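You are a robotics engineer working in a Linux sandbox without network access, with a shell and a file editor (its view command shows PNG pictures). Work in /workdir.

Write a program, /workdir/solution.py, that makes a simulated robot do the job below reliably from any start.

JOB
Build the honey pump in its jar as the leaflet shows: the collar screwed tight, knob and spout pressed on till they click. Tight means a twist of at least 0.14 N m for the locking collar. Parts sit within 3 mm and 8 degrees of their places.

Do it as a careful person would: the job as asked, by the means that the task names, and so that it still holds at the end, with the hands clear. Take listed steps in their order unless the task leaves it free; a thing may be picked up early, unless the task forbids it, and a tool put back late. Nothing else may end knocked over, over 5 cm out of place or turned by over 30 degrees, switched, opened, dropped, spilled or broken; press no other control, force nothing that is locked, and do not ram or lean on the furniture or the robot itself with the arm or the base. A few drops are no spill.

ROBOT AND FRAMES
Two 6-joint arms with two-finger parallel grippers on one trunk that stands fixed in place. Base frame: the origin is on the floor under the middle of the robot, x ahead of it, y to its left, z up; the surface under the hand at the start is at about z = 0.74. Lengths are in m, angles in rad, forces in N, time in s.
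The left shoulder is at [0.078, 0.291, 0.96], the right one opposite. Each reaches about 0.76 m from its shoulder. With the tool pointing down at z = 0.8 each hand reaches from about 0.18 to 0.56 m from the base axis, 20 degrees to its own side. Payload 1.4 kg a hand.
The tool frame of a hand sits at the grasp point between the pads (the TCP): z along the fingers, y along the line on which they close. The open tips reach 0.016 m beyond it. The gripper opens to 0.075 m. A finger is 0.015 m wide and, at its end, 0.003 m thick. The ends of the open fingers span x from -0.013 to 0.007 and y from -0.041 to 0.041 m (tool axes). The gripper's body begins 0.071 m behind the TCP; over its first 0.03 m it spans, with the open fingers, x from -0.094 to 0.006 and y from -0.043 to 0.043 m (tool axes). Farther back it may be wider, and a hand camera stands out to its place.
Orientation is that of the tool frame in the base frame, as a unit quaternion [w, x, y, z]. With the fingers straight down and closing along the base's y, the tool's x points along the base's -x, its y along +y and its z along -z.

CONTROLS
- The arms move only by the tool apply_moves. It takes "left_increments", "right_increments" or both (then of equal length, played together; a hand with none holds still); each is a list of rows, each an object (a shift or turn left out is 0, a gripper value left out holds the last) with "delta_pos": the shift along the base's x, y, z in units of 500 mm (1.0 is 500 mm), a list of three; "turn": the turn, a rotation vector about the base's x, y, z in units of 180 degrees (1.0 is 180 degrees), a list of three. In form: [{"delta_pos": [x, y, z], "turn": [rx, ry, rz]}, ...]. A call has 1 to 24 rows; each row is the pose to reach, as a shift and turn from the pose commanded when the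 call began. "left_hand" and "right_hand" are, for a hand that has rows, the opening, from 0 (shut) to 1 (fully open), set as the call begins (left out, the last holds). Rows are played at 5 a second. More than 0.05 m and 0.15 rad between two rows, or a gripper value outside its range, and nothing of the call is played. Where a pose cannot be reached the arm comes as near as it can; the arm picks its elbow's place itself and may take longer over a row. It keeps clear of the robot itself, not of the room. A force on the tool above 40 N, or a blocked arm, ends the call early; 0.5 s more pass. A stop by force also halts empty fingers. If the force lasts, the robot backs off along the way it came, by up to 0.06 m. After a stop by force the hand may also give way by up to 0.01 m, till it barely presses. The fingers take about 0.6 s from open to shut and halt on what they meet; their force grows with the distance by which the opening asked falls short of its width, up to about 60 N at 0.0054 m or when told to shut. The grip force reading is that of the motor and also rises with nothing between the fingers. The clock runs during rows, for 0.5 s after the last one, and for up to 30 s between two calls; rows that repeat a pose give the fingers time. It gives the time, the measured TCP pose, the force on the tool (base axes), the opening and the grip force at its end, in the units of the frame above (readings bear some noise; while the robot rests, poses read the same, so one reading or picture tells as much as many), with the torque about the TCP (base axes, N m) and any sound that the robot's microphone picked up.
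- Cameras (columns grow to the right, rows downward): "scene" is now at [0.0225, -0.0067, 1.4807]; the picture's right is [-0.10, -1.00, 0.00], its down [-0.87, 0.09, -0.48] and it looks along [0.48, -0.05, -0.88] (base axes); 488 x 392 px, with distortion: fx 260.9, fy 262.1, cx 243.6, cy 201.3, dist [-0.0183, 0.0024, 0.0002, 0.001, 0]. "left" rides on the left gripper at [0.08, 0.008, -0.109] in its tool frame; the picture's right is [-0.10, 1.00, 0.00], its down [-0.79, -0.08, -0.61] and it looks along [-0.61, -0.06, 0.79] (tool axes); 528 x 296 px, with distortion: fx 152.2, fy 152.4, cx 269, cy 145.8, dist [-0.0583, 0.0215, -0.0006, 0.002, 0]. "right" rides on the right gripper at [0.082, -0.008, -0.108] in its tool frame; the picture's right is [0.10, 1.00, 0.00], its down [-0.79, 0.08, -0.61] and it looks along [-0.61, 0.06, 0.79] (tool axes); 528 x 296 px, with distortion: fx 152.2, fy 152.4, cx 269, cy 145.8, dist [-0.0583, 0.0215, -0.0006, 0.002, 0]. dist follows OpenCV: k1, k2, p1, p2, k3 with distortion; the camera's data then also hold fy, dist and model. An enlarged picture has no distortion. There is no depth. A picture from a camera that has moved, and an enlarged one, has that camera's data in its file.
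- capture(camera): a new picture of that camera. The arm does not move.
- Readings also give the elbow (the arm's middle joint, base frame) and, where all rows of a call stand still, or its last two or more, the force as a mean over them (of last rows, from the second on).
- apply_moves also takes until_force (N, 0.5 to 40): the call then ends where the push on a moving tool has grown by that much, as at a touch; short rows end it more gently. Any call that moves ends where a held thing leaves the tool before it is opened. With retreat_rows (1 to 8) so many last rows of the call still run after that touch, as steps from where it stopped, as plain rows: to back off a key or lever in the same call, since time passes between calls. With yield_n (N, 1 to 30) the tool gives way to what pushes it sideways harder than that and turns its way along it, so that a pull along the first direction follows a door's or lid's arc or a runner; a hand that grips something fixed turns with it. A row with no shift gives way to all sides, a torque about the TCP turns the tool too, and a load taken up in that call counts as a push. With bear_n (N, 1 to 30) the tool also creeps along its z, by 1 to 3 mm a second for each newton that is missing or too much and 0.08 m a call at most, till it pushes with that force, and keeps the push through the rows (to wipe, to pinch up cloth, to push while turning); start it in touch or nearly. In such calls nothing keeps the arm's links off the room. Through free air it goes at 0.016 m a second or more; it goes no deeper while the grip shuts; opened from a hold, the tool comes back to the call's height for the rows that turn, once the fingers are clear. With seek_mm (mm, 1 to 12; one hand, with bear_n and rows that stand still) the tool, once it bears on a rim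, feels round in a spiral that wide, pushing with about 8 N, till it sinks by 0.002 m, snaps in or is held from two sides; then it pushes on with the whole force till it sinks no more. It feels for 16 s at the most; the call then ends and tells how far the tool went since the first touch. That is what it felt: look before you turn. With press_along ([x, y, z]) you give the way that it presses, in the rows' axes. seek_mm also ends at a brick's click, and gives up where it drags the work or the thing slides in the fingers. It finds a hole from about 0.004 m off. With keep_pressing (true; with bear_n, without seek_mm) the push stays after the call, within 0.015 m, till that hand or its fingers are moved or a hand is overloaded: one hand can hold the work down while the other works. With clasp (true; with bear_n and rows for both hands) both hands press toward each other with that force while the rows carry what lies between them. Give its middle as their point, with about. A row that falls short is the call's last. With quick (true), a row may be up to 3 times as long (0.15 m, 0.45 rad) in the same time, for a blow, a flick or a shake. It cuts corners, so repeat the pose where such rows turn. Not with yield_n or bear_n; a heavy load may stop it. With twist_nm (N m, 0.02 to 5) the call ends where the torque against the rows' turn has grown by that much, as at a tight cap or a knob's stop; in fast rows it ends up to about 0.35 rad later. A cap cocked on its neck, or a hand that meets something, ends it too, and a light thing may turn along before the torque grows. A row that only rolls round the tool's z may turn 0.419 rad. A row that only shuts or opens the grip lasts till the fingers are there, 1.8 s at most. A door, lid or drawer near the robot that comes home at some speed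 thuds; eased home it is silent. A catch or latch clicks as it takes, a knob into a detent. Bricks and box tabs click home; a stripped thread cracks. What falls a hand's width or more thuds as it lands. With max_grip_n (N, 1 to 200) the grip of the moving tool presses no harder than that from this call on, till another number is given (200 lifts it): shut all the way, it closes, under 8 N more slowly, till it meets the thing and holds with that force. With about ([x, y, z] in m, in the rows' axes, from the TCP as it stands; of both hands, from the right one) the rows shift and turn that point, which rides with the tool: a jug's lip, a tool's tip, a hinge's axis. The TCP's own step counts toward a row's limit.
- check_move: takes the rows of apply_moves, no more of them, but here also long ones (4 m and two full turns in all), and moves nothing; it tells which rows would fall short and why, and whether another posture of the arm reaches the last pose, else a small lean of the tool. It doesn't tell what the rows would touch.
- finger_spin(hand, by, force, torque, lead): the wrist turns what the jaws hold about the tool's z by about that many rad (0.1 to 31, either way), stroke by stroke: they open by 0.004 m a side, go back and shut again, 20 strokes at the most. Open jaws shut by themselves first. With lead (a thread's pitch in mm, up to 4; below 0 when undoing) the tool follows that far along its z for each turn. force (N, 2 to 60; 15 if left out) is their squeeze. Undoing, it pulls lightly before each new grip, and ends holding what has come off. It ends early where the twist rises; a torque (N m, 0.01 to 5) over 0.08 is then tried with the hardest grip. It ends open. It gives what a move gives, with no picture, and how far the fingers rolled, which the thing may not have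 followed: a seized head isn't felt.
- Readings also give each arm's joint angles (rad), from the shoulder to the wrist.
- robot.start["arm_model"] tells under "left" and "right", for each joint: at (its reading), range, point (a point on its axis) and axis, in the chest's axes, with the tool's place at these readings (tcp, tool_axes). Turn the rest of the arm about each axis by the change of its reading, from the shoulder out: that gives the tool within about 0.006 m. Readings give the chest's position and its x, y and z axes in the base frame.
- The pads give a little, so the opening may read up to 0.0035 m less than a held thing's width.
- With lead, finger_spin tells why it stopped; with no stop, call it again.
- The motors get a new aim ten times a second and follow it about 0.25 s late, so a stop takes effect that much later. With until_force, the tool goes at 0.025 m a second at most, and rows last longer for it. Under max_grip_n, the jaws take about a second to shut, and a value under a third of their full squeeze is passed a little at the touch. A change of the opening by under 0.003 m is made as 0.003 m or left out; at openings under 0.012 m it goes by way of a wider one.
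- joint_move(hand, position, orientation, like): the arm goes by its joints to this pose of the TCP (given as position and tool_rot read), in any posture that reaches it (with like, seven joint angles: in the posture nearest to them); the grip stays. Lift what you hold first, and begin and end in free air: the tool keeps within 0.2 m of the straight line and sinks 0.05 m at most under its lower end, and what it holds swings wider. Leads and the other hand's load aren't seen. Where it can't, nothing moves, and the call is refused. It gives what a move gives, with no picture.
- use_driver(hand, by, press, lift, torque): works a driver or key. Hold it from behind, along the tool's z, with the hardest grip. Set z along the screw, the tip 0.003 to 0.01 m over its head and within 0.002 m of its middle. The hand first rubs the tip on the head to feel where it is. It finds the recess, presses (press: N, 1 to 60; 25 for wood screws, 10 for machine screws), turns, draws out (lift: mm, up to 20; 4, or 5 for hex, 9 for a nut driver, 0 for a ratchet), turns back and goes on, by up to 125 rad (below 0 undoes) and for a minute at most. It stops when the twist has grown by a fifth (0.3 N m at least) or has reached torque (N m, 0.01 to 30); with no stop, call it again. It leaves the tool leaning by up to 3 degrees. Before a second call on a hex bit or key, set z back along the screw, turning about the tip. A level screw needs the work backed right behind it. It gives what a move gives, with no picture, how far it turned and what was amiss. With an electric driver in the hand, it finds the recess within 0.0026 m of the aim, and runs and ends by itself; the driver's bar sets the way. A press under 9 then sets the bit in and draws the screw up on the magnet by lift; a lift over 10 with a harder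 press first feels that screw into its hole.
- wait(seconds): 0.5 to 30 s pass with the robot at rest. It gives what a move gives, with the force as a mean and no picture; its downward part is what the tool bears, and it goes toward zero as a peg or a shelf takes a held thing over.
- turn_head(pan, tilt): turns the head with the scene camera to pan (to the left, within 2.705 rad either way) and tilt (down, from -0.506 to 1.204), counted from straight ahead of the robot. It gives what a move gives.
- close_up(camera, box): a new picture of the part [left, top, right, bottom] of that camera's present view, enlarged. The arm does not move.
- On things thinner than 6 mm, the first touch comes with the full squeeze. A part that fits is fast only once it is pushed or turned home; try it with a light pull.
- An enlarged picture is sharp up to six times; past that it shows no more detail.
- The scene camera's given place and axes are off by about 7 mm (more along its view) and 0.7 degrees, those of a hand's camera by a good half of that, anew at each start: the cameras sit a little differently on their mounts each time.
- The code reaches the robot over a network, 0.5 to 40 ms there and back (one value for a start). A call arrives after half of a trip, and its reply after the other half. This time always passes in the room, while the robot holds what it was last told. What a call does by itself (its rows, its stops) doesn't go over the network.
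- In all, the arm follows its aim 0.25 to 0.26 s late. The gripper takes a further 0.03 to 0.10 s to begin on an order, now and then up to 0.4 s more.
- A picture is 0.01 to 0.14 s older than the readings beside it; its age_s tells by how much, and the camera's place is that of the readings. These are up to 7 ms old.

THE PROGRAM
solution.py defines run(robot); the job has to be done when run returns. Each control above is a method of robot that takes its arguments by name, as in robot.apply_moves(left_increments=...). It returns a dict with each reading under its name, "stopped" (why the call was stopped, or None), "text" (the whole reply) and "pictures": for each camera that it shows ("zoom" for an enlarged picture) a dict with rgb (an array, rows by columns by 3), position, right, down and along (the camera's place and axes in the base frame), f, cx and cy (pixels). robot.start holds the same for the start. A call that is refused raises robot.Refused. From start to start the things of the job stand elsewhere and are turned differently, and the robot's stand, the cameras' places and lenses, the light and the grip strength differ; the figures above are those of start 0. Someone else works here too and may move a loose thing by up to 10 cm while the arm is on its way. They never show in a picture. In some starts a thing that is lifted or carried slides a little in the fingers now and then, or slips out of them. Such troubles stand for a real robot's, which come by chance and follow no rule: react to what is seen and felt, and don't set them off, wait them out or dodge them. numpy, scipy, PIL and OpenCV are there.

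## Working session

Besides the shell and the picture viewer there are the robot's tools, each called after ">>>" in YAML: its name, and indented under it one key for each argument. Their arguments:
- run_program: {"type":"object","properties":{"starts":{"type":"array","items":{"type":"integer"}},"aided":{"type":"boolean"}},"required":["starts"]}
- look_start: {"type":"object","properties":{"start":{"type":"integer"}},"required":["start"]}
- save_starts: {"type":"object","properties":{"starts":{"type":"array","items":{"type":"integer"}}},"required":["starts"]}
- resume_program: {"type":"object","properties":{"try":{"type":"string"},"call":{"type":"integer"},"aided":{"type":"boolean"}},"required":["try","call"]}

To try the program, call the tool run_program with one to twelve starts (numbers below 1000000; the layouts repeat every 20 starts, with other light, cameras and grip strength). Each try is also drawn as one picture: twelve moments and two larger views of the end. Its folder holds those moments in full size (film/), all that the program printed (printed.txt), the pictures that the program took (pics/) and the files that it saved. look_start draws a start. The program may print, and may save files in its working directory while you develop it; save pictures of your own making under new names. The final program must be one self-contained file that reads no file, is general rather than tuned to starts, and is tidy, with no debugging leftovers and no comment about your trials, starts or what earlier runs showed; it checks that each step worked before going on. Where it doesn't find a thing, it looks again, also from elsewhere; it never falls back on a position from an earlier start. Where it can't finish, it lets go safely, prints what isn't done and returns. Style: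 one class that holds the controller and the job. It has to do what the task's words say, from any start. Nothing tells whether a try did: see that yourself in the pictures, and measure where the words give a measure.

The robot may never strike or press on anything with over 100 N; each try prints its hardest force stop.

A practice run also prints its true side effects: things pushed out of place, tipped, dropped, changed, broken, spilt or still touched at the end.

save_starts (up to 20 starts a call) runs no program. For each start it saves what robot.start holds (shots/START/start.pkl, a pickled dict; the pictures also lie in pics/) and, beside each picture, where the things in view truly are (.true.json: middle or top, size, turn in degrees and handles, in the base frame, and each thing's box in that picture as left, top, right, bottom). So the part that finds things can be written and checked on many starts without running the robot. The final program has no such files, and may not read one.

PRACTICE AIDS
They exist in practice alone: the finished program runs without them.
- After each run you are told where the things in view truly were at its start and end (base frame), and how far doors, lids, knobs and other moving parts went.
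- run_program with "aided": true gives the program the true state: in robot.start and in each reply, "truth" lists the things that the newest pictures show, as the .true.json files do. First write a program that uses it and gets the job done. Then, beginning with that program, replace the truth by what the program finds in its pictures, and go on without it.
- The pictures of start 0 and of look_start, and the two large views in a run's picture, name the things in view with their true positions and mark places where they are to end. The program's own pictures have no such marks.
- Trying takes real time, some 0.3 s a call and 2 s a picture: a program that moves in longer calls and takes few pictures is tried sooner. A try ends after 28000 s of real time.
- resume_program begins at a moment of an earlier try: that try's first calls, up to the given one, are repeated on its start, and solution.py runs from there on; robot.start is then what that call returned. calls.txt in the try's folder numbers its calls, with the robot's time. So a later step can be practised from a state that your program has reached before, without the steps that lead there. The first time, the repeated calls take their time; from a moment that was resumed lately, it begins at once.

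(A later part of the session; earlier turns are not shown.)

```bash
cd /workdir && cat src/d_wfind.py src/e_arm.py src/f_grips.py
```

```text
# ---------------------------------------------------------------- finding loose parts

SEARCH_AREA = grid(steps(-230, 230, 5), steps(-340, 330, 5), [0]) * MM
SEARCH_AREA = SEARCH_AREA[clearance(pose(SEARCH_AREA), beads([Z], 8), [thing("room", KEEP_OUT)]) > 0]


def ground(points):
    """The height of the board or the table under points."""
    x, y = points[..., 0] / MM, points[..., 1] / MM
    return -BOARD_THICK * MM * ((np.abs(x - np.mean(BOARD_X)) > np.ptp(BOARD_X) / 2 - 2) | (np.abs(y) > BOARD_Y[1] - 2))


def headroom(form, frames):
    """How far a shape in these poses is above the board, and how far above the table beside it."""
    points = np.vstack([form.edges[form.edges[:, 6] == 0, :3], form.corners])
    points = carry(frames.astype(np.float32), points[thinned(len(points), 173)]).astype(np.float32)
    floor = ground(points)
    return np.array([np.where(side, points[..., 2] - floor, 1).min(-1) for side in (floor == 0, floor < 0)])


def leveller(part, frames):
    """The turns that bring a part from these poses to the nearest way in which it lies on a flat top."""
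    up = frames[..., 2, :3]
    if part.round:
        nearest = part.ups[np.abs(np.arccos(up[..., 2:].clip(-1, 1)) - np.arccos(part.ups[:, 2])).argmin(-1)]
        nearest = nearest * Z + unit(up * (1, 1, 0)) * nearest[..., :1]
    else:
        nearest = part.ups[(up @ part.ups.T).argmax(-1)]
    return pose(part.shape.middle, swing(up, nearest)) @ pose(-part.shape.middle)


def steadiness(part, frames):
    """1 for poses in which a part lies flat or leans across the board's edge, 0 for those in which it can't rest."""
    room = np.abs(headroom(part.shape, frames))
    lean = length(rotvec(leveller(part, frames)[..., :3, :3]))
    return 1 / (1 + np.minimum(room.max(0) / (3 * MM), lean / (5 * DEG) + room.min(0) / (3 * MM)) ** 2)


def lay_flat(part, frames):
    frames = frames @ inverse(leveller(part, frames))
    frames[..., 2, 3] -= headroom(part.shape, frames).min(0)
    return frames


def sketches(form, count=40):
    """A shape's visible outline, thinned out, from each of many sides."""
    if not hasattr(form, "sides"):
        height, turn = np.linspace(-0.995, 0.995, 200), 2.39996 * np.arange(200)
        form.sides = np.c_[np.sqrt(1 - height ** 2)[:, None] * np.c_[np.cos(turn), np.sin(turn)], height]
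        form.sketches = []
        for eye in form.middle + 0.45 * form.sides:
            points, tangents = contour(form, eye)
            seen = np.flatnonzero(~hidden(eye, points, [thing("", form)]))
            form.sketches.append(np.c_[points, tangents][seen[np.linspace(0, len(seen) - 1, count).astype(int)]])
        form.sketches = np.array(form.sketches, np.float32)
    return form.sides, form.sketches


def tints(view):
    """Where the picture is red, where yellow and where neither of these nor green."""
    red, green, blue = np.moveaxis(cv2.GaussianBlur(view.rgb, (0, 0), 1).astype(np.float32) + 8, 2, 0)
    masks = {"red": (red > 1.9 * green) & (red > 1.9 * blue), "yellow": (green > 1.6 * blue) & (red > 0.9 * green)}
    masks["plain"] = ~(masks["red"] | masks["yellow"] | (green > 1.15 * np.maximum(red, blue)))
    masks["red"] |= (cv2.dilate(np.uint8(masks["red"]), np.ones((25, 25))) > 0) & (red + green + blue < 150)
    return masks


def clues(view):
    """What a view shows beyond the things that are known: its other edges, and how far each pixel sees."""
    back, shape_of = inverse(placed(view.chain)), view.size[::-1]
    depth, explained = np.full(shape_of, 9, np.float32), np.zeros(shape_of, np.uint8)
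    scale = view.focal[0] * MM / length(back[:3, 3])
    for item in view.things:
        _, pixels, normals = outline(view, item, view.things)
        for pixel, along in zip(pixels, normals[:, ::-1] * (3.5, -3.5) * scale):
            cv2.line(explained, *np.int32([pixel - along, pixel + along]).tolist(), 1, 3)
        for piece in item.shape.solids if item.name not in ("board", "table", "room") else ():
            corners = carry(back @ placed(item.chain), piece.corners)
            hull = cv2.convexHull(np.int32(project(view, corners[corners[:, 2] > 0.03]).clip(-3000, 3000)))
            if hull is not None and (piece.reach > 12 * MM or item.name != "stands"):
                cover = cv2.fillConvexPoly(np.zeros(shape_of, np.uint8), hull, 1) > 0
                depth[cover] = np.minimum(depth[cover], corners[:, 2].mean())
                explained[cover] |= item.name != "jar"
    distances = edge_distances(view, explained > 0)
    return Record(view=view, back=back, depth=depth, scale=scale, distances=distances, tints=tints(view),
                  covered=cv2.erode(np.uint8(depth < 9), np.ones((3, 3))) > 0)


def evidence(clue, tint, tolerance):
    """Eight maps of how much an outline pixel speaks for a part of this tint."""
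    blur = max(tolerance * clue.scale, 1.0)
    close = 1 / (1 + (clue.distances / np.float32(blur)) ** 2)
    tinted = cv2.dilate(np.uint8(clue.tints[tint]), np.ones((2 * int(blur) + 3,) * 2)) > 0
    worth = np.where(tinted, close - 0.5 * close.mean(0) + (-0.2 if tint == "plain" else 0.1), -0.25)
    return worth * ~clue.covered


def weigh(form, frames, clue, maps):
    """How much a view speaks for each of these poses of a shape."""
    frames = (clue.back @ frames).astype(np.float32)
    middles = carry(frames, form.middle)
    off = np.abs(project(clue.view, middles) - clue.view.size / 2) - clue.view.size / 2
    seen = np.flatnonzero(off.max(1) < form.reach / MM * clue.scale / 2)
    sides, library = sketches(form)
    sketch = library[(-(middles[seen, None] @ frames[seen, :3, :3])[:, 0] @ sides.T).argmax(1)]
    turned = frames[seen, :3, :3].swapaxes(1, 2)
    local, tangents = sketch[..., :3] @ turned + frames[seen, None, :3, 3], sketch[..., 3:] @ turned
    along = tangents[..., :2] - local[..., :2] * (tangents[..., 2:] / local[..., 2:])
    scores = np.zeros(len(frames))
    scores[seen] = look_up(maps, project(clue.view, local), along[..., ::-1] * np.float32((1, -1))).mean(1)
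    return scores


def busy_places(found, tint, area):
    """The places on the board and around it at which nearly all views show something of this tint."""
    places = area + np.outer(ground(area) + 10 * MM, Z)
    votes = np.zeros((2, len(places)))
    for clue in found:
        size = 2 * int(12 * clue.scale) + 1
        marks = (clue.distances.min(0) < 1) & (cv2.dilate(np.uint8(clue.tints[tint]), np.ones((3, 3))) > 0)
        busy = cv2.blur(np.float32(marks), (size, size)) * size > 0.8
        states = np.broadcast_to(np.where(clue.covered, 0, 2 - busy), (8,) + busy.shape)
        state = look_up(states, project(clue.view, carry(clue.back, places)), places)
        votes += state == 1, state == 2
    return places[votes[0] > 3 * votes[1]]


def likely_poses(part, found, chance, area=SEARCH_AREA):
    """A few poses of a part that the views speak for, bred from random ones on the ground."""
    places, form, count = busy_places(found, part.tint, area), part.shape, part.tries
    if not len(places):
        return []
    places = chance.choice(places, count) + chance.normal(0, 3 * MM, (count, 3))
    at_edge = np.ptp(ground(places[:, None] + hoop(form.reach, 0, count=8)), axis=1) > 0
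    leans = chance.normal(0, 0.35, (count, 3)) * np.outer(chance.random(count) < 0.05 + 0.5 * at_edge, (1, 1, 0))
    frames = (pose(places, rot(leans)) @ spin(Z, chance.uniform(0, 2 * np.pi, count))
              @ pose(rotation=swing(chance.choice(part.ups, count), Z))
              @ chance.choice(part.symmetries, count) @ pose(-form.middle))
    frames[:, 2, 3] -= headroom(form, frames).min(0)
    for tolerance in 3 + form.reach / 0.025, 4, 3.2, 2.5, 2, 1.5, 1.2:
        scores = sum(weigh(form, frames, clue, evidence(clue, part.tint, tolerance)) for clue in found)
        order = np.argsort(-scores)[:2000]
        frames = frames[order]
        frames = frames[np.argsort(-scores[order] * (tolerance + steadiness(part, frames)))]
        kinds = np.c_[carry(frames, form.middle)[:, :2] / 0.01, frames[:, :3, 2] / 0.4, frames[:, :3, 1] / 0.4]
        kinds = kinds[:, :5 if part.round else 8].round()
        best = frames[np.sort(np.unique(kinds, axis=0, return_index=True)[1])[:int(12 * tolerance ** 2)]]
        spread = 0.5 * tolerance * MM * np.array([1, 1, 1] + [2 / form.reach] * 2 + [(2 + 9 * part.round) / form.reach])
        changes = chance.normal(0, spread * chance.uniform(0.3, 1.5, (4000, 1)))
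        frames = twisted(np.resize(best, (4000, 4, 4)) @ pose(form.middle), changes) @ pose(-form.middle)
        frames[:2000] = lay_flat(part, frames[:2000])
        frames[2000:3600, 2, 3] -= headroom(form, frames[2000:3600]).min(0)
        frames[-len(best):] = best
    return best[:4]


def fit_part(part, link, views, slacks=(1.5 * MM, 0.8 * MM, 0)):
    """Fits a loose part to the views; one that lies nearly flat is taken to lie flat."""
    def hold():
        if "ball" in part.name:
            link.pose = pose(link.pose[:3, 3])
        flat = lay_flat(part, link.pose)
        if length(twist(flat, link.pose) / np.repeat([4 * MM, 0.2 * MM / part.shape.reach + 6 * DEG], 3)) < 1:
            link.pose = flat
    return fit(views, [link], slacks, [part.name], hold)


def showing(views, part, *chain):
    """The same views, with a part taken to be at the end of this chain, or with none, left out."""
    added = [thing(part.name, part.shape, *chain)] if chain else []
    return [Record(**{**vars(view), "things": [item for item in view.things if item.name != part.name] + added})
            for view in views]


def support(part, frame, clue):
    """How much a view speaks for a pose of a part. A knob that is seen from below has to show its dark hole."""
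    score = weigh(part.shape, frame[None], clue, evidence(clue, part.tint, 1.2))[0]
    if part.name == "knob" and score > 0 and unit(carry(inverse(clue.back @ frame), (0, 0, 0)))[2] < -0.3:
        hole, face = colours(clue.view, carry(frame, np.array([hoop(2.5, 0), hoop(12, 0)]) * MM))[..., 0].mean(1)
        return score * (1 if hole < 0.75 * face else 0.2)
    return score


def best_fit(part, frames, found):
    """The best fitting node for a part from these poses on, and how much views from several places speak for it."""
    best = 0.0, None
    if part.name == "knob" and len(frames):
        frames = [*frames, lay_flat(part, pose(carry(frames[0], part.shape.middle)))]
    for frame in frames:
        link = node(frame, 3 * MM, 5 * DEG)
        fit_part(part, link, showing([clue.view for clue in found], part, link))
        places = {}
        for clue in found:
            places.setdefault(id(clue.view.chain[0]), []).append(support(part, link.pose, clue))
        scores = np.sort([max(each, key=abs) for each in places.values()])
        score = (scores.sum() - 0.5 * scores[-1]) * (0.6 + 0.4 * steadiness(part, link.pose))
        best = max(best, (score, link), key=lambda item: item[0])
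    return best


# ---------------------------------------------------------------- the arms

SIDES = {"left": 1, "right": -1}
JOINT_AXES = np.array([Z, Y, Y, Y, Z, X])
JOINT_SEATS = pose(MM * np.array([(0, 0, 0), (20, 0, 0), (0, 0, 264), (245, 0, 60), (74, 0, 0), (0, 0, 0)]))
JOINT_SEATS[2] = JOINT_SEATS[2] @ spin(Y, -np.pi / 2)
TOOL_SEAT = pose((0.1663, 0, -0.044), rot(Y * np.pi / 2))
JOINT_LOW = np.array([-2.0, -1.5, 0.45, -1.51, -1.51, -2.04])
JOINT_HIGH = np.array([2.0, 2.0, 2.9, 1.51, 1.51, 2.04])
LINK_MASSES = (1, (0, 0, 0.13), 1.4), (2, (0.13, 0, 0.05), 1.0), (3, (0.06, 0, 0.02), 0.45), (5, (0.057, 0, 0), 1.0)
STIFFNESS = np.array([80, 80, 80, 12, 12, 12])
FRICTION_LAG = np.array([4, 15, 11, 10, 8, 6]) * 1e-3
SAG = np.array([0, -2, -3, 1, 0, 0]) * 1e-3
BACKLASH = 0.002
FULL_OPENING = 0.075
TRUNK = shape(solid(grid((-60, 162), (-412, 412), (835, 895))), solid(drum([(30, 890), (30, 1500)], (-35, 0))))

# What the readings don't tell of an arm, in rows of six: the place of its foot, the seat of its tool,
# and for each joint its zero, its give under load, its backlash and what is left over.
FLAW_MEAN = np.array([[0] * 6] * 3 + [[0, 0, 0, 0.007, 0.007, 0], [BACKLASH] * 6, [0] * 6]).ravel()
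FLAW_SPREAD = np.array([[0.02, 0.02, 0.008, 0.015, 0.015, 0.03], [0.001] * 3 + [0.007] * 3, [0.028] * 6,
                        [1e-4, 0.001, 0.001, 0.004, 0.006, 0.001], [0.0007] * 6,
                        [0.001, 0.001, 0.001, 0.002, 0.002, 0.002]]).ravel()


def links(angles):
    """The frames of the six joints and of the tool, from the arm's foot."""
    frames = [np.eye(4)]
    for k in range(6):
        frames.append(frames[-1] @ JOINT_SEATS[k] @ spin(JOINT_AXES[k], angles[..., k]))
    return np.stack(frames[1:] + [frames[-1] @ TOOL_SEAT], -3)


def tool_at(angles):
    return links(angles)[..., 6, :, :]


def joint_angles(tools):
    """The joint angles that bring the tool to these poses; out of reach, the elbow is left straight."""
    wrist = carry(tools, (-0.044, 0, -0.1663))
    heading = np.arctan2(wrist[..., 1], wrist[..., 0])
    axes = rot(np.multiply.outer(-heading, Z)) @ tools[..., :3, :3]
    pitch = (np.arctan2(-axes[..., 2, 2], axes[..., 0, 2]) + np.pi / 2) % (2 * np.pi) - np.pi / 2
    yaw = np.arcsin(np.clip(axes[..., 1, 2], -1, 1))
    roll = np.arctan2(np.sin(pitch) * axes[..., 0, 1] + np.cos(pitch) * axes[..., 2, 1],
                      (axes[..., 1, 1] + 1e-12) / np.maximum(np.cos(yaw), 1e-6))
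    out = length(wrist[..., :2]) - 0.02 - 0.074 * np.cos(pitch)
    up = wrist[..., 2] + 0.074 * np.sin(pitch)
    upper, fore = 0.264, np.hypot(0.245, 0.06)
    bend = np.arccos(np.clip((out ** 2 + up ** 2 - upper ** 2 - fore ** 2) / (2 * upper * fore), -1, 1))
    shoulder = np.arctan2(out, up) - np.arctan2(fore * np.sin(bend), upper + fore * np.cos(bend))
    elbow = bend + np.arctan2(0.06, 0.245)
    return np.stack([heading, shoulder, elbow, pitch - shoulder - elbow + np.pi / 2, yaw, roll], -1)


def leeway(angles):
    """How far the nearest joint is from the end of its range."""
    return np.minimum(angles - JOINT_LOW, JOINT_HIGH - angles).min(-1)


def levers(frames, point):
    """How a point moves with each joint."""
    axes = np.einsum("kij,kj->ki", frames[:6, :3, :3], JOINT_AXES)
    return np.cross(axes, point - frames[:6, :3, 3])


def torques(angles, force):
    """What a force on the tool does to each joint."""
    frames = links(angles)
    return levers(frames, frames[6, :3, 3]) @ force


def burden(arm):
    return arm.part.weight if arm.part else 0.0


def joint_errors(arm, angles, flaws):
    frames = links(angles)
    load = torques(angles, -burden(arm) * Z)
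    for k, at, mass in LINK_MASSES:
        load -= 9.81 * mass * levers(frames, carry(frames[k], at))[:, 2] * (np.arange(6) <= k)
    flank = np.clip(arm.flank + load / 0.04, -1, 1)
    return np.einsum("...kj,kj->...j", flaws[..., 2:, :], [np.ones(6), load, flank, np.ones(6)])


def true_links(arm, angles, flaws=None):
    """Where the links truly are, in the kit's frame, when the motors read these angles."""
    flaws = arm.flaws if flaws is None else flaws
    flaws = flaws.reshape(flaws.shape[:-1] + (6, 6))
    errors = joint_errors(arm, angles if angles.ndim == 1 else angles[len(angles) // 2], flaws)
    frames = twisted(arm.foot, flaws[..., :1, :]) @ links(angles + errors)
    frames[..., 6, :, :] = twisted(frames[..., 6, :, :], flaws[..., 1, :])
    return frames


def motor_angles(arm, tools):
    """The readings at which the tool truly has these poses; exact for one, near enough for a stack."""
    flaws = arm.flaws.reshape(6, 6)
    true = joint_angles(inverse(twisted(arm.foot, flaws[0])) @ tools @ inverse(twisted(np.eye(4), flaws[1])))
    angles = true - joint_errors(arm, arm.angles, flaws)
    for _ in range(2 * (tools.ndim == 2)):
        angles = true - joint_errors(arm, angles, flaws)
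    return angles


def tool_doubt(arm):
    """The tool's pose as reckoned, its slopes against the arm's flaws, and its covariance."""
    tools = true_links(arm, arm.angles, arm.flaws + 1e-5 * np.eye(37, 36, -1))[:, 6]
    slopes = twist(tools[0], tools[1:]).T / 1e-5
    return tools[0], slopes, slopes @ arm.doubt @ slopes.T


def learn_flaws(arm, seen, information):
    """A Kalman update of the arm's flaws from a fit that placed the tool."""
    reckoned, slopes, doubt = tool_doubt(arm)
    gain = arm.doubt @ slopes.T @ np.linalg.inv(doubt)
    arm.flaws = arm.flaws + gain @ twist(reckoned, seen)
    arm.doubt = arm.doubt - gain @ (doubt - np.linalg.inv(np.linalg.inv(doubt) + information)) @ gain.T


def note_travel(arm, angles):
    """Takes in a new reading: backlash changes sides, and what was only locally true fades."""
    travel, arm.angles = angles - arm.angles, angles
    arm.flank = np.clip(arm.flank - travel / BACKLASH, -1, 1)
    kept = np.r_[np.ones(30), np.exp(-np.abs(travel) / 0.2 - 0.02)]
    arm.flaws = arm.flaws * kept
    arm.doubt = arm.doubt * np.outer(kept, kept) + np.diag((1 - kept ** 2) * FLAW_SPREAD ** 2)


def row_aims(start, end, pace):
    """Joint aims from one to another, no farther apart than a row may be."""
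    tools = tool_at(np.linspace(start, end, 9))
    hops = twist(tools[:-1], tools[1:])
    count = 8 * max(length(hops[:, :3]).max() / 0.04, length(hops[:, 3:]).max() / 0.13, np.abs(end - start).max() / 1.2)
    return list(np.linspace(start, end, 2 + int(count / pace))[1:])


def tool_pose(position, heading, tilt, roll=0.0):
    """A tool that leans from straight down toward a heading."""
    return pose(position) @ spin(Z, heading) @ spin(Y, np.pi - np.asarray(tilt)) @ spin(Z, roll)


# A finger, level by level from its tip: z, x of the near and of the far edge, and thickness.
FINGER = np.array([(16, 5.4, -3, 3), (8, 6.2, -12.3, 3.9), (-14, 8.3, -26.7, 6.4), (-26, 9.4, -34.5, 10),
                   (-40, 10.8, -43.6, 14.4), (-56, 12.3, -56, 19), (-71, 12.3, -80, 20)])


def finger_shape(side):
    levels = [[(x, side * y, z) for y in (0, thick) for x in (near, far)] for z, near, far, thick in FINGER]
    inner_near, inner_far, outer_near, _ = np.swapaxes(levels, 0, 1)
    lines = inner_near[:6], inner_far[:5], outer_near[:6], [outer_near[0], inner_near[0], inner_far[0]]
    return shape(*[edge(line, 0, 1.5) for line in lines], *[solid(a + b) for a, b in zip(levels, levels[1:])])


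def finger_beads(side):
    rows = []
    for z, count in (14.2, 2), (9, 3), (2, 4), (-6, 4), (-14, 4), (-24, 4), (-36, 4), (-50, 4), (-62, 5):
        near, far, thick = (np.interp(-z, -FINGER[:, 0], column) for column in FINGER.T[1:])
        across = np.linspace(near - thick / 2, far + thick / 2, count)
        spare = max(-z / 12, 0)
        rows.append(beads(grid(across, [side * (thick / 2 + spare)], [z]), thick / 2 + spare))
    return np.vstack(rows)


FINGER_SHAPES = {side: finger_shape(side) for side in (-1, 1)}
FINGER_BEADS = {side: finger_beads(side) for side in (-1, 1)}
PALM = shape(solid(grid((-92, 12), (-46, 46), (-84, -58))), solid(grid((-100, -70), (-16, 16), (-116, -84))),
             solid(drum([(31, -84), (31, -175)], (-44, 0))), solid(grid((-20, 80), (-12, 12), (-128, -112))),
             solid(grid((70, 104), (-22, 22), (-136, -104))))
PALM_BEADS = np.vstack([beads(grid((-1, -22, -43, -64, -84), (-36, -12, 12, 36), [-71]), 13),
                        beads(grid([-44], [0], (-108, -140, -170)), 33), beads([(-86, 0, -100)], 20),
                        beads(grid((0, 22, 44, 66), [0], [-120]), 10), beads(grid([87], (-6, 6), [-119]), 18)])
LIMBS = {1: ([(0, 0, 70), (0, 0, 264)], 42), 2: ([(0, 0, 0), (50, 0, 58), (245, 0, 60)], 38),
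         3: ([(74, 0, -30), (74, 0, 100)], 42)}
LIMB_SHAPES = {k: shape(*pipe(path, radius).solids) for k, (path, radius) in LIMBS.items()}
LIMB_BEADS = {k: edge(path, radius, 45)[:, (0, 1, 2, 6)] for k, (path, radius) in LIMBS.items()}


# ---------------------------------------------------------------- the parts and the ways to hold them

SPARE = 14 * MM
RELEASE = 8 * MM
APPROACH = 45 * MM
HOVER = 24 * MM
DETOUR = 4.0
GAZES = unit([(0, 0, -1), (0.3, -1, -1), (0.3, 1, -1), (1, 0, -1)])


def hand_room(tools, openings, things):
    """The least gap between a hand and things; the palm has to keep farther off than the fingers."""
    gaps = [clearance(tools @ pose(np.multiply.outer(side * openings / 2, Y)), FINGER_BEADS[side], things)
            for side in (-1, 1)]
    return np.min(gaps + [clearance(tools, PALM_BEADS, things, 36 * MM) - 6 * MM], 0)


def grips(points, axes, width, depths=(4, 8, 12), cost=0.0):
    """Tool poses in a part's frame that close along the axes on the points (mm), with widths and costs."""
    seats = pose(np.array(points)[:, None] * MM, swing(Y, np.array(axes, float))).reshape(-1, 1, 1, 4, 4)
    tools = seats @ spin(Y, steps(0, 352, 7.5) * DEG)[:, None] @ pose(grid([2], [0], -np.array(depths)) * MM)
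    costs = np.resize(cost + (np.array(depths) / 15) ** 2, tools.size // 16)
    return tools.reshape(-1, 4, 4), np.full(len(costs), width * MM), costs


def kit_part(name, ups, tries, *ways, tint="plain", force=60, weight=0.0, turns=True, flips=False):
    """A part of the pump. Ups are its directions that may point up as it lies; it may be alike when turned or flipped."""
    form = SHAPES[name.split()[-1]]
    symmetries = spin(Z, steps(0, 345, 15) * DEG if turns else [0.0])
    if flips:
        symmetries = np.vstack([symmetries, pose(2 * form.middle, rot(np.pi * X)) @ symmetries])
    tools, widths, costs = map(np.concatenate, zip(*ways))
    alone = [thing(name, form)]
    free = hand_room(tools, widths + 3 * MM, alone) > 1 * MM
    for back in 0, APPROACH / 3:
        free &= hand_room(tools @ pose(-back * Z), widths + SPARE, alone) > 2 * MM
    points = np.vstack([form.corners, form.edges[form.edges[:, 6] == 0, :3]])
    return Record(name=name, shape=form, ups=unit(ups), tries=tries, tint=tint, force=force, weight=weight,
                  round=turns,
                  symmetries=symmetries, grips=Record(tools=tools[free], widths=widths[free], costs=costs[free]),
                  beads=beads(points[thinned(len(points), 97)] / MM, 0), chain=(), views=[], done=False,
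                  guesses=[pose(np.r_[tee, 14] * MM) for tee in TEES if "ball" in name])


def kit_parts():
    """The parts in the leaflet's order."""
    around, upright = hoop(1, 0, count=24)[1:], hoop(1, 0, count=12)[1:, ::-1]
    return [
        kit_part("body", [Z, X, -X], 40000, grips([(*BARREL, 100)], around, 31.6, (2, 8)),
                 grips([(*OUTLET, 90)], around, 24.5, (2, 8), 0.4), weight=3.8, turns=False),
        *[kit_part(name, [Z], 3000, grips([(0, 0, 0)], [Y], 16, (9, 11)), force=20)
          for name in ("first ball", "second ball")],
        kit_part("spring", [Z, -Z, X], 20000, grips(grid([0], [0], (13, 27.5, 42)), [Y], 22), force=15, flips=True),
        kit_part("plunger", [Z, Z, X - 0.09 * Z], 10000, grips(grid([0], [0], (58, 72)), [Y], 9.7)),
        kit_part("lid", [Z], 15000, grips(grid([38.2], (-12, 0, 12), [19]), [X, -X], 9.5),
                 grips(grid([38.2], [0], (17, 22)), [Y, -Y], 48.8, cost=0.3), turns=False),
        kit_part("collar", [Z, Z, -Z, X], 20000, grips(grid([0], [0], (14, 19)), [Y], 42.3)),
        kit_part("ring", [Z, -Z, X], 3000, grips([(0, 0, 5.5)], [Y], 23.6, (8, 11, 13.5)), tint="yellow", force=25,
                 flips=True),
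        kit_part("knob", [Z, -Z, X], 4000, grips(grid([0], [0], (6, 9)), [Y], 38, (8, 11, 13)), tint="red"),
        kit_part("spout", [(x, side, z) for x, z in ((0, -0.27), (0.15, 0.27)) for side in (-1, 1)], 60000,
                 grips([(0, 0, 7)], around, 25, (6, 11)),
                 grips([(-1, 0, 25), (-8, 0, 33)], [Y, -Y], 10.6, (6, 11)),
                 grips(grid((-28, -50), [0], [35.7]), upright, 10.6, (8, 12), 1.0), turns=False)]
```

```bash
cd /workdir && cat src/g_control.py src/h_look.py src/i_survey.py
```

```text
# ---------------------------------------------------------------- the controller and the job

class HoneyPump:
    """Drives the robot through the leaflet. A step that can't be done raises RuntimeError."""

    def __init__(self, robot):
        self.robot = robot
        self.reply = robot.start
        self.arms = [self.make_arm(name, side) for name, side in SIDES.items()]
        self.scene = Record(name="scene", lens=robot.start["pictures"]["scene"], chain=None)
        self.fixtures = []
        self.parts = kit_parts()
        self.kit = Record(**{part.name.replace(" ", "_"): part for part in self.parts})
        self.chance = np.random.default_rng(0)

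    def make_arm(self, name, side):
        lens, shoulder = self.reply["pictures"][name], pose((0.06, 0.3 * side, 0.96))
        told = self.told_tool(name)
        arm = Record(name=name, side=side, lens=lens, shoulder=shoulder, foot=shoulder, flaws=FLAW_MEAN,
                     doubt=np.diag(FLAW_SPREAD ** 2), flank=np.zeros(6), way=np.ones(6), trim=SAG, part=None,
                     angles=joint_angles(inverse(shoulder) @ told), width=FULL_OPENING, placed=False,
                     mount=node(inverse(told) @ told_camera(lens), 4 * MM, 0.1 * DEG))
        arm.rest = joint_angles(tool_pose((0.19, 0.2 * side, 0.07), 0.8 * side, 0.15))
        self.renew(arm)
        return arm

    # ---- readings

    def told_tool(self, name):
        turn = Rotation.from_quat(np.roll(self.reply[name + "_tool_rot"], -1))
        return pose(self.reply[name + "_position"], turn.as_matrix())

    def take(self, reply):
        self.reply = reply
        for arm in self.arms:
            angles = joint_angles(inverse(arm.shoulder) @ self.told_tool(arm.name))
            moved = length(tool_at(angles)[:3, 3] - tool_at(arm.angles)[:3, 3]) > 0.15 * MM
            width, arm.width = arm.width, reply[arm.name + "_width"]
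            if moved or abs(width - arm.width) > 0.15 * MM or np.abs(angles - arm.angles).max() > 0.004:
                note_travel(arm, angles)
                self.renew(arm)

    def renew(self, arm):
        """Gives the arm new nodes for where it is now; earlier views keep the ones that they saw."""
        tool, _, doubt = tool_doubt(arm)
        arm.tool = node(tool)
        arm.tool.weight = np.linalg.inv(doubt)
        arm.chain = arm.tool, arm.mount
        frames = true_links(arm, arm.angles)
        pieces = [(arm.name + " finger", FINGER_SHAPES[side], arm.tool, node(pose(side * arm.width / 2 * Y)))
                  for side in (-1, 1)]
        pieces += [("palm", PALM, arm.tool), *[("limb", form, node(frames[k])) for k, form in LIMB_SHAPES.items()]]
        arm.things = [thing(*piece, margin=25 * MM) for piece in pieces]

    def other(self, arm):
        return self.arms[arm is self.arms[0]]

    def standing(self, *left_out):
        """The fixtures, and the parts that are known to lie or sit somewhere."""
        return self.fixtures + [thing(part.name, part.shape, *part.chain) for part in self.parts
                                if len(part.chain) == 1 and not any(part is item for item in left_out)]

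    def carried(self, arm):
        return arm.things + [thing(part.name, part.shape, arm.tool, part.chain[1]) for part in [arm.part] if part]

    def things(self):
        return self.standing() + self.carried(self.arms[0]) + self.carried(self.arms[1])

    # ---- moving

    def send(self, arm, aims, **options):
        """Plays joint aims as rows; tells whether all of them were played."""
        for first in range(0, len(aims), 24):
            start, tools = tool_at(arm.aim), tool_at(np.array(aims[first:first + 24]))
            rows = [{"delta_pos": ((tool - start)[:3, 3] / 0.5).tolist(),
                     "turn": (rotvec(tool[:3, :3] @ start[:3, :3].T) / np.pi).tolist()} for tool in tools]
            self.take(self.robot.apply_moves(**{arm.name + "_increments": rows}, **options))
            arm.aim = aims[first:first + 24][-1]
            if self.reply["stopped"] or "out of reach" in self.reply["text"] or "bear_n" in options:
                arm.aim, arm.wanted, arm.adrift = arm.angles, arm.angles, True
            if arm.part and arm.width < arm.part.width - 3 * MM:
                part, arm.part = arm.part, None
                part.chain = ()
                raise RuntimeError(f"the {part.name} slipped out of the fingers")
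            if arm.wanted is arm.angles:
                return False
        return True

    def jump(self, arm, angles):
        """A move by absolute pose, after which the robot's aim is known again."""
        angles = np.clip(angles, JOINT_LOW, JOINT_HIGH)
        tool, side = arm.shoulder @ tool_at(angles), arm.side
        turn = np.roll(Rotation.from_matrix(tool[:3, :3]).as_quat(), 1)
        like = [-side * angles[0], angles[1], 0.0, angles[2], angles[3], np.pi / 2 + side * angles[4], -side * angles[5]]
        self.take(self.robot.joint_move(hand=arm.name, position=tool[:3, 3].tolist(), orientation=turn.tolist(),
                                        like=list(map(float, like))))
        arm.aim, arm.wanted, arm.adrift = angles, angles, False

    def lead(self, arm, angles, way, push=0.0):
        """How far each joint's aim has to be ahead for what friction, the load and a push (N) hold back."""
        return way * FRICTION_LAG + arm.trim + torques(angles, burden(arm) * Z + push) / STIFFNESS

    def drive(self, arm, route, pace=1.0, push=0.0, **options):
        """Follows joint angles; tells whether it got to the last of them."""
        if leeway(np.array(route)).min() < -0.12:
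            raise RuntimeError(f"the {arm.name} arm can't reach that far")
        aims = [arm.aim]
        for there in route:
            way = np.where(np.abs(there - arm.wanted) > 1e-3, np.sign(there - arm.wanted), arm.way)
            lead = self.lead(arm, there, way, push)
            if (way != arm.way).any():
                aims += row_aims(aims[-1], arm.wanted + lead, 1.0)
            aims += row_aims(aims[-1], there + lead, pace)
            arm.wanted, arm.way = there, way
        return self.send(arm, aims[1:], **options)

    def line(self, arm, tool):
        """Joint angles along the straight line from where the tool was sent last to a pose."""
        start = true_links(arm, arm.wanted)[6]
        count = 1 + int(length(twist(start, tool) * (1, 1, 1, 0.1, 0.1, 0.1)) / (10 * MM))
        return [motor_angles(arm, between(start, tool, k / count)) for k in range(1, count + 1)]

    def glide(self, arm, tool, pace=0.25, **options):
        return self.drive(arm, self.line(arm, tool), pace, **options)

    def line_up(self, arm, tool, direction, within, point=(0, 0, 0)):
        """Brings a point of the tool to its place by short runs in a direction, since joints stick on small steps."""
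        for run in range(8):
            miss = carry(arm.tool.pose, point) - carry(tool, point)
            if length(np.cross(miss, direction)) < within and length(miss) < 2 * MM + within:
                return
            goal, start = (motor_angles(arm, pose(-back * direction) @ tool) for back in (0, 8 * MM))
            if np.abs(goal - arm.wanted).max() < 0.002:
                arm.trim = np.clip(arm.trim + 0.6 * (goal - arm.angles), -0.03, 0.03)
            way = np.where(goal > start, 1, -1)
            self.drive(arm, [start - 0.6 * way * FRICTION_LAG, *np.linspace(start, goal, 4)[1:]], 0.6)

    def gaps(self, arm, postures, things):
        """The room that the arm and its load have in each of these postures."""
        frames = true_links(arm, postures)
        gaps = [clearance(frames[:, k], balls, things) for k, balls in LIMB_BEADS.items()]
        gaps.append(hand_room(frames[:, 6], arm.width, things))
        if arm.part:
            gaps.append(clearance(frames[:, 6] @ arm.part.chain[1].pose, arm.part.beads, things))
        return np.min(gaps, 0)

    def find_route(self, arm, goal):
        """The shortest way through free air over a few postures of raised arm, or None."""
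        things = self.standing() + self.carried(self.other(arm))
        ends = np.array([arm.angles, goal])
        lifts = [end + (0, -up, out, (up - out) * keep, 0, 0) for end in (*ends, ends.mean(0))
                 for up, out in ((0.12, 0), (0.3, 0), (0.3, -0.25), (0.5, 0.3), (0.7, 0.2)) for keep in (0, 1)]
        stops = np.clip(np.vstack([ends, arm.rest, lifts]), JOINT_LOW, JOINT_HIGH)
        stops[:2] = ends
        tips = tool_at(stops)[:, :3, 3]
        room = self.gaps(arm, ends, things) - 1.5 * MM
        costs = length((stops[:, None] - stops) * (1, 1, 0.7, 0.4, 0.3, 0.2)) + 0.1
        checked = {}
        while True:
            total, before = dijkstra(costs, indices=0, return_predecessors=True)
            if not np.isfinite(total[1]):
                return None
            order = [1]
            while order[0]:
                order.insert(0, before[order[0]])
            for a, b in zip(order, order[1:]):
                if (a, b) not in checked:
                    postures = np.linspace(stops[a], stops[b], 3 + int(costs[a, b] / 0.025))
                    from_ends = length(tool_at(postures)[:, None, :3, 3] - tips[:2])
                    needed = np.minimum((room + 0.15 * from_ends).min(1), 22 * MM)
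                    checked[a, b] = (self.gaps(arm, postures, things) > needed).all()
                if not checked[a, b]:
                    costs[a, b] = np.inf
                    break
            else:
                return stops[order[1:]]

    def travel(self, arm, goal):
        """Takes the arm to joint angles through free air, with the other arm out of its way."""
        self.park(self.other(arm))
        if not self.follow(arm, self.find_route(arm, goal)):
            raise RuntimeError(f"the {arm.name} arm did not get through")

    def follow(self, arm, route):
        arm.trim = SAG
        return route is not None and self.drive(arm, route, 0.7 if arm.part else 1.0)

    def park(self, arm):
        away = np.abs(arm.angles - arm.rest).max() > 0.1
        if (not away or self.follow(arm, self.find_route(arm, arm.rest))) and arm.adrift:
            with contextlib.suppress(self.robot.Refused):
                self.jump(arm, arm.rest)

    def set_fingers(self, arm, opening, force=200):
        opening = float(np.clip(opening / FULL_OPENING, 0, 1))
        self.drive(arm, [arm.wanted], max_grip_n=force, **{arm.name + "_hand": opening})

    # ---- looking

    def snap(self, camera, around=None, radius=0.0):
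        """A picture of a camera: the whole of it, or the enlarged surroundings of a point."""
        if around is None:
            picture = self.robot.capture(camera=camera.name)["pictures"][camera.name]
        else:
            box = zoom_box(camera.lens, carry(inverse(placed(camera.chain)), around), radius)
            picture = self.robot.close_up(camera=camera.name, box=box)["pictures"]["zoom"]
        view = make_view(picture)
        view.camera, view.chain, view.things = camera, camera.chain or view.chain, self.things()
        return view

    def find_kit(self):
        """Finds the board and the jar with the scene camera, and sets everything in their frame."""
        for arm in self.arms:
            self.jump(arm, arm.rest)
        for gaze in None, (0.0, 0.95), (0.6, 0.95), (-0.6, 0.95):
            if gaze and "head pan, tilt" in self.reply:
                self.take(self.robot.turn_head(pan=gaze[0], tilt=gaze[1]))
            self.scene.chain = None
            view = self.snap(self.scene)
            for guess in board_guesses(view):
                self.set_kit(guess)
                camera = node(inverse(guess) @ view.told, 30 * MM, 2 * DEG)
                view.chain, view.things, self.scene.chain = (camera,), self.things(), (camera,)
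                motions = pose(grid(*[steps(-24, 24, 4) * MM] * 2, [0])) @ spin(Z, steps(-3, 3, 1) * DEG)[:, None]
                lock_on([view], camera, inverse(camera.pose) @ motions.reshape(-1, 4, 4) @ camera.pose, 10 * MM)
                views = self.scene_views()
                fit(views, [camera], np.array([5, 3, 2, 1, 0, 0]) * MM, LANDMARKS)
                if kit_agreement(views) > 0.4:
                    yaw = rot(rotvec(view.told[:3, :3] @ camera.pose[:3, :3].T) * Z)
                    self.set_kit(pose(view.told[:3, 3] - yaw @ camera.pose[:3, 3], yaw))
                    self.scene.chain = node(camera.pose, 0.5 * MM, 0.05 * DEG),
                    return
        raise RuntimeError("the board with the jar was not found")

    def set_kit(self, kit):
        self.fixtures = [thing(name, form, node(np.eye(4))) for name, form in
                         (("board", BOARD), ("stands", STANDS), ("jar", JAR), ("table", TABLE), ("room", KEEP_OUT))]
        self.fixtures.append(thing("trunk", TRUNK, node(inverse(kit)), margin=12 * MM))
        for arm in self.arms:
            arm.foot = inverse(kit) @ arm.shoulder
            self.renew(arm)

    def scene_views(self):
        return [self.snap(self.scene, (x, y, 0.02), 0.16) for x, y in grid((-0.11, 0.08), (-0.16, 0.16))]

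    def place_hand(self, arm, view):
        """Places a hand by a whole picture of its camera; the first time, also the camera on the hand."""
        if not arm.placed:
            shifts = pose(grid(*[steps(-10, 10, 1) * MM] * 3))
            tool, fingers = arm.tool.pose, [arm.name + " finger"]
            views = [view, self.snap(arm, carry(tool, -0.012 * Z), 0.035)]
            scores = sum(try_motions(each, tool @ shifts @ inverse(tool), 2.0, fingers) for each in views)
            arm.mount.pose = inverse(shifts[scores.argmax()]) @ arm.mount.prior
            fit(views, [arm.mount], np.array([2, 1, 0.5, 0]) * MM, fingers)
            turns = pose(rotation=rot(grid(*[steps(-12, 12, 1) * DEG] * 2, steps(-7.5, 7.5, 2.5) * DEG)))
            motions = pose(np.outer((-0.015, 0, 0.015), Z))[:, None] @ turns
            eye = pose(arm.mount.pose[:3, 3])
            arm.placed = lock_on([view], arm.tool, eye @ motions.reshape(-1, 4, 4) @ inverse(eye), 10 * MM) > 0.35
            if not arm.placed:
                raise RuntimeError(f"the {arm.name} camera did not make out the kit")
        doubt = np.sqrt(np.diag(np.linalg.inv(arm.tool.weight)))
        slack = np.clip(2 * length(doubt[:3]) + 0.4 * length(doubt[3:]), 2 * MM, 10 * MM)
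        return fit([view], [arm.tool], slack * np.array([1, 0.6, 0.3, 0]), LANDMARKS)

    def look(self, arm, around, radius):
        """A whole and an enlarged picture of a hand's camera, with the hand placed by them."""
        views = [self.snap(arm)]
        self.place_hand(arm, views[0])
        views.append(self.snap(arm, around, radius))
        self.learn(arm, fit(views, [arm.tool], (1.5 * MM, 0.7 * MM, 0), LANDMARKS))
        return views

    def learn(self, arm, information):
        floor = np.diag(np.repeat([0.25 * MM, 0.06 * DEG], 3) ** 2)
        learn_flaws(arm, arm.tool.pose, np.linalg.inv(np.linalg.inv(information + np.eye(6)) + floor))
        arm.tool.prior, arm.tool.weight = arm.tool.pose, np.linalg.inv(tool_doubt(arm)[2])

    def go_to_watch(self, arm, target, distances, worth, screens=()):
        """Aims a hand's camera at a target from the free place whose line of sight is worth most."""
        heading, slope, distance, roll = grid(steps(-165, 180, 15) * DEG, steps(0, 70, 10) * DEG, distances,
                                              steps(-90, 90, 30) * DEG).T
        sights = tool_pose(target, heading, slope, roll) @ pose(-np.outer(distance, Z))
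        tools = sights @ spin(Y, 15 * DEG) @ pose(-arm.mount.pose[:3, 3])
        postures = motor_angles(arm, tools)
        scores = worth(sights) - 1.5 * distance - 0.03 * length(postures - arm.angles)
        usable = np.flatnonzero((leeway(postures) > 0.05) & (tools[:, 2, 3] > 0.12) & np.isfinite(scores))
        things = self.standing() + self.carried(self.other(arm))
        screens = [*screens, *self.other(arm).things]
        for batch in np.array_split(usable[np.argsort(-scores[usable])], 1 + len(usable) // 40):
            batch = batch[~hidden(np.asarray(target), sights[batch, :3, 3], screens, start=10 * MM)]
            for k in batch[self.gaps(arm, postures[batch], things) > 26 * MM] if len(batch) else ():
                route = self.find_route(arm, postures[k])
                if route is not None:
                    return self.follow(arm, route)
        return False

    # ---- finding the parts

    def look_over(self, gaze):
        """Views of the whole board from the scene camera, and from both hands along a line of sight."""
        for arm in self.arms:
            self.park(arm)
        views = self.scene_views()
        for arm in self.arms:
            for x in -0.11, 0.08:
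                around = np.array([x, 0.11 * arm.side, 0.02])
                if self.go_to_watch(arm, around, (0.34, 0.39, 0.45),
                                    lambda sights: sights[:, :3, 2] @ gaze + 0.5 * np.abs(sights[:, 1, 1] * gaze[2])):
                    views += self.look(arm, around, 0.135)[1:]
            self.park(arm)
        return views

    def survey(self, gaze, views):
        """Adds views of the board to these, and places every loose part that they show."""
        views = views + self.look_over(gaze)
        loose = [part for part in self.parts if not part.done and len(part.chain) < 2]
        for part in loose:
            part.guesses = [placed(part.chain)] if part.chain else part.guesses
            part.chain, views = (), showing(views, part)
        order = "knob ring lid body collar spout plunger spring ball".split()
        for afresh in False, True:
            for part in sorted(loose, key=lambda part: order.index(part.name.split()[-1])):
                if not part.chain and (afresh or part.guesses):
                    found = [clues(view) for view in views]
                    frames = [*part.guesses, *(likely_poses(part, found, self.chance) if afresh else ())]
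                    part.score, link = best_fit(part, frames, found)
                    if part.score > (0.1 if afresh else 0.18):
                        part.chain, views = (link,), showing(views, part, link)
        for part in loose:
            part.views = views
        return views

    def confirm(self, arm, part, afresh=False):
        """Refines a loose part's place by a hand's camera; one that isn't there is forgotten."""
        middle = carry(placed(part.chain), part.shape.middle)
        views = showing(part.views + self.look(arm, middle, part.shape.reach + 30 * MM)[1:], part)
        found, link = [clues(view) for view in views], node(placed(part.chain), 3 * MM, 5 * DEG)
        if afresh:
            near = SEARCH_AREA[length((SEARCH_AREA - middle)[:, :2]) < 20 * MM]
            link = best_fit(part, [link.pose, *likely_poses(part, found, self.chance, near)], found)[1] or link
        fit_part(part, link, showing(views, part, link), (3 * MM, 2 * MM, 1 * MM, 0.5 * MM, 0))
        part.score = support(part, link.pose, found[-1])
        part.chain, part.views = (link,), views
        if part.score < 0.08:
            part.chain, part.views, part.guesses = (), views[-1:], []
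        return bool(part.chain)

    def inspect(self, part):
        """Has a close look at a loose part, from a side from which it has not been seen yet."""
        middle = carry(placed(part.chain), part.shape.middle)
        seen = unit([X, *[middle - placed(view.chain)[:3, 3] for view in part.views]])

        def worth(sights):
            return np.minimum(angle_between(sights[:, None, :3, 2], seen).min(1), 0.6)
        for arm in sorted(self.arms, key=lambda arm: length(arm.foot[:3, 3] - middle)):
            if not arm.part and self.go_to_watch(arm, middle, (0.26, 0.32, 0.4), worth, self.standing(part)):
                return self.confirm(arm, part, afresh=True)
        return True

    def locate(self, part):
        views = []
        for gaze in GAZES:
            if part.chain and self.inspect(part):
                return
            views = self.survey(gaze, views + part.views[-1:] * (len(part.views) == 1))
        if not part.chain or not self.inspect(part):
            raise RuntimeError(f"the {part.name} was not found")
```

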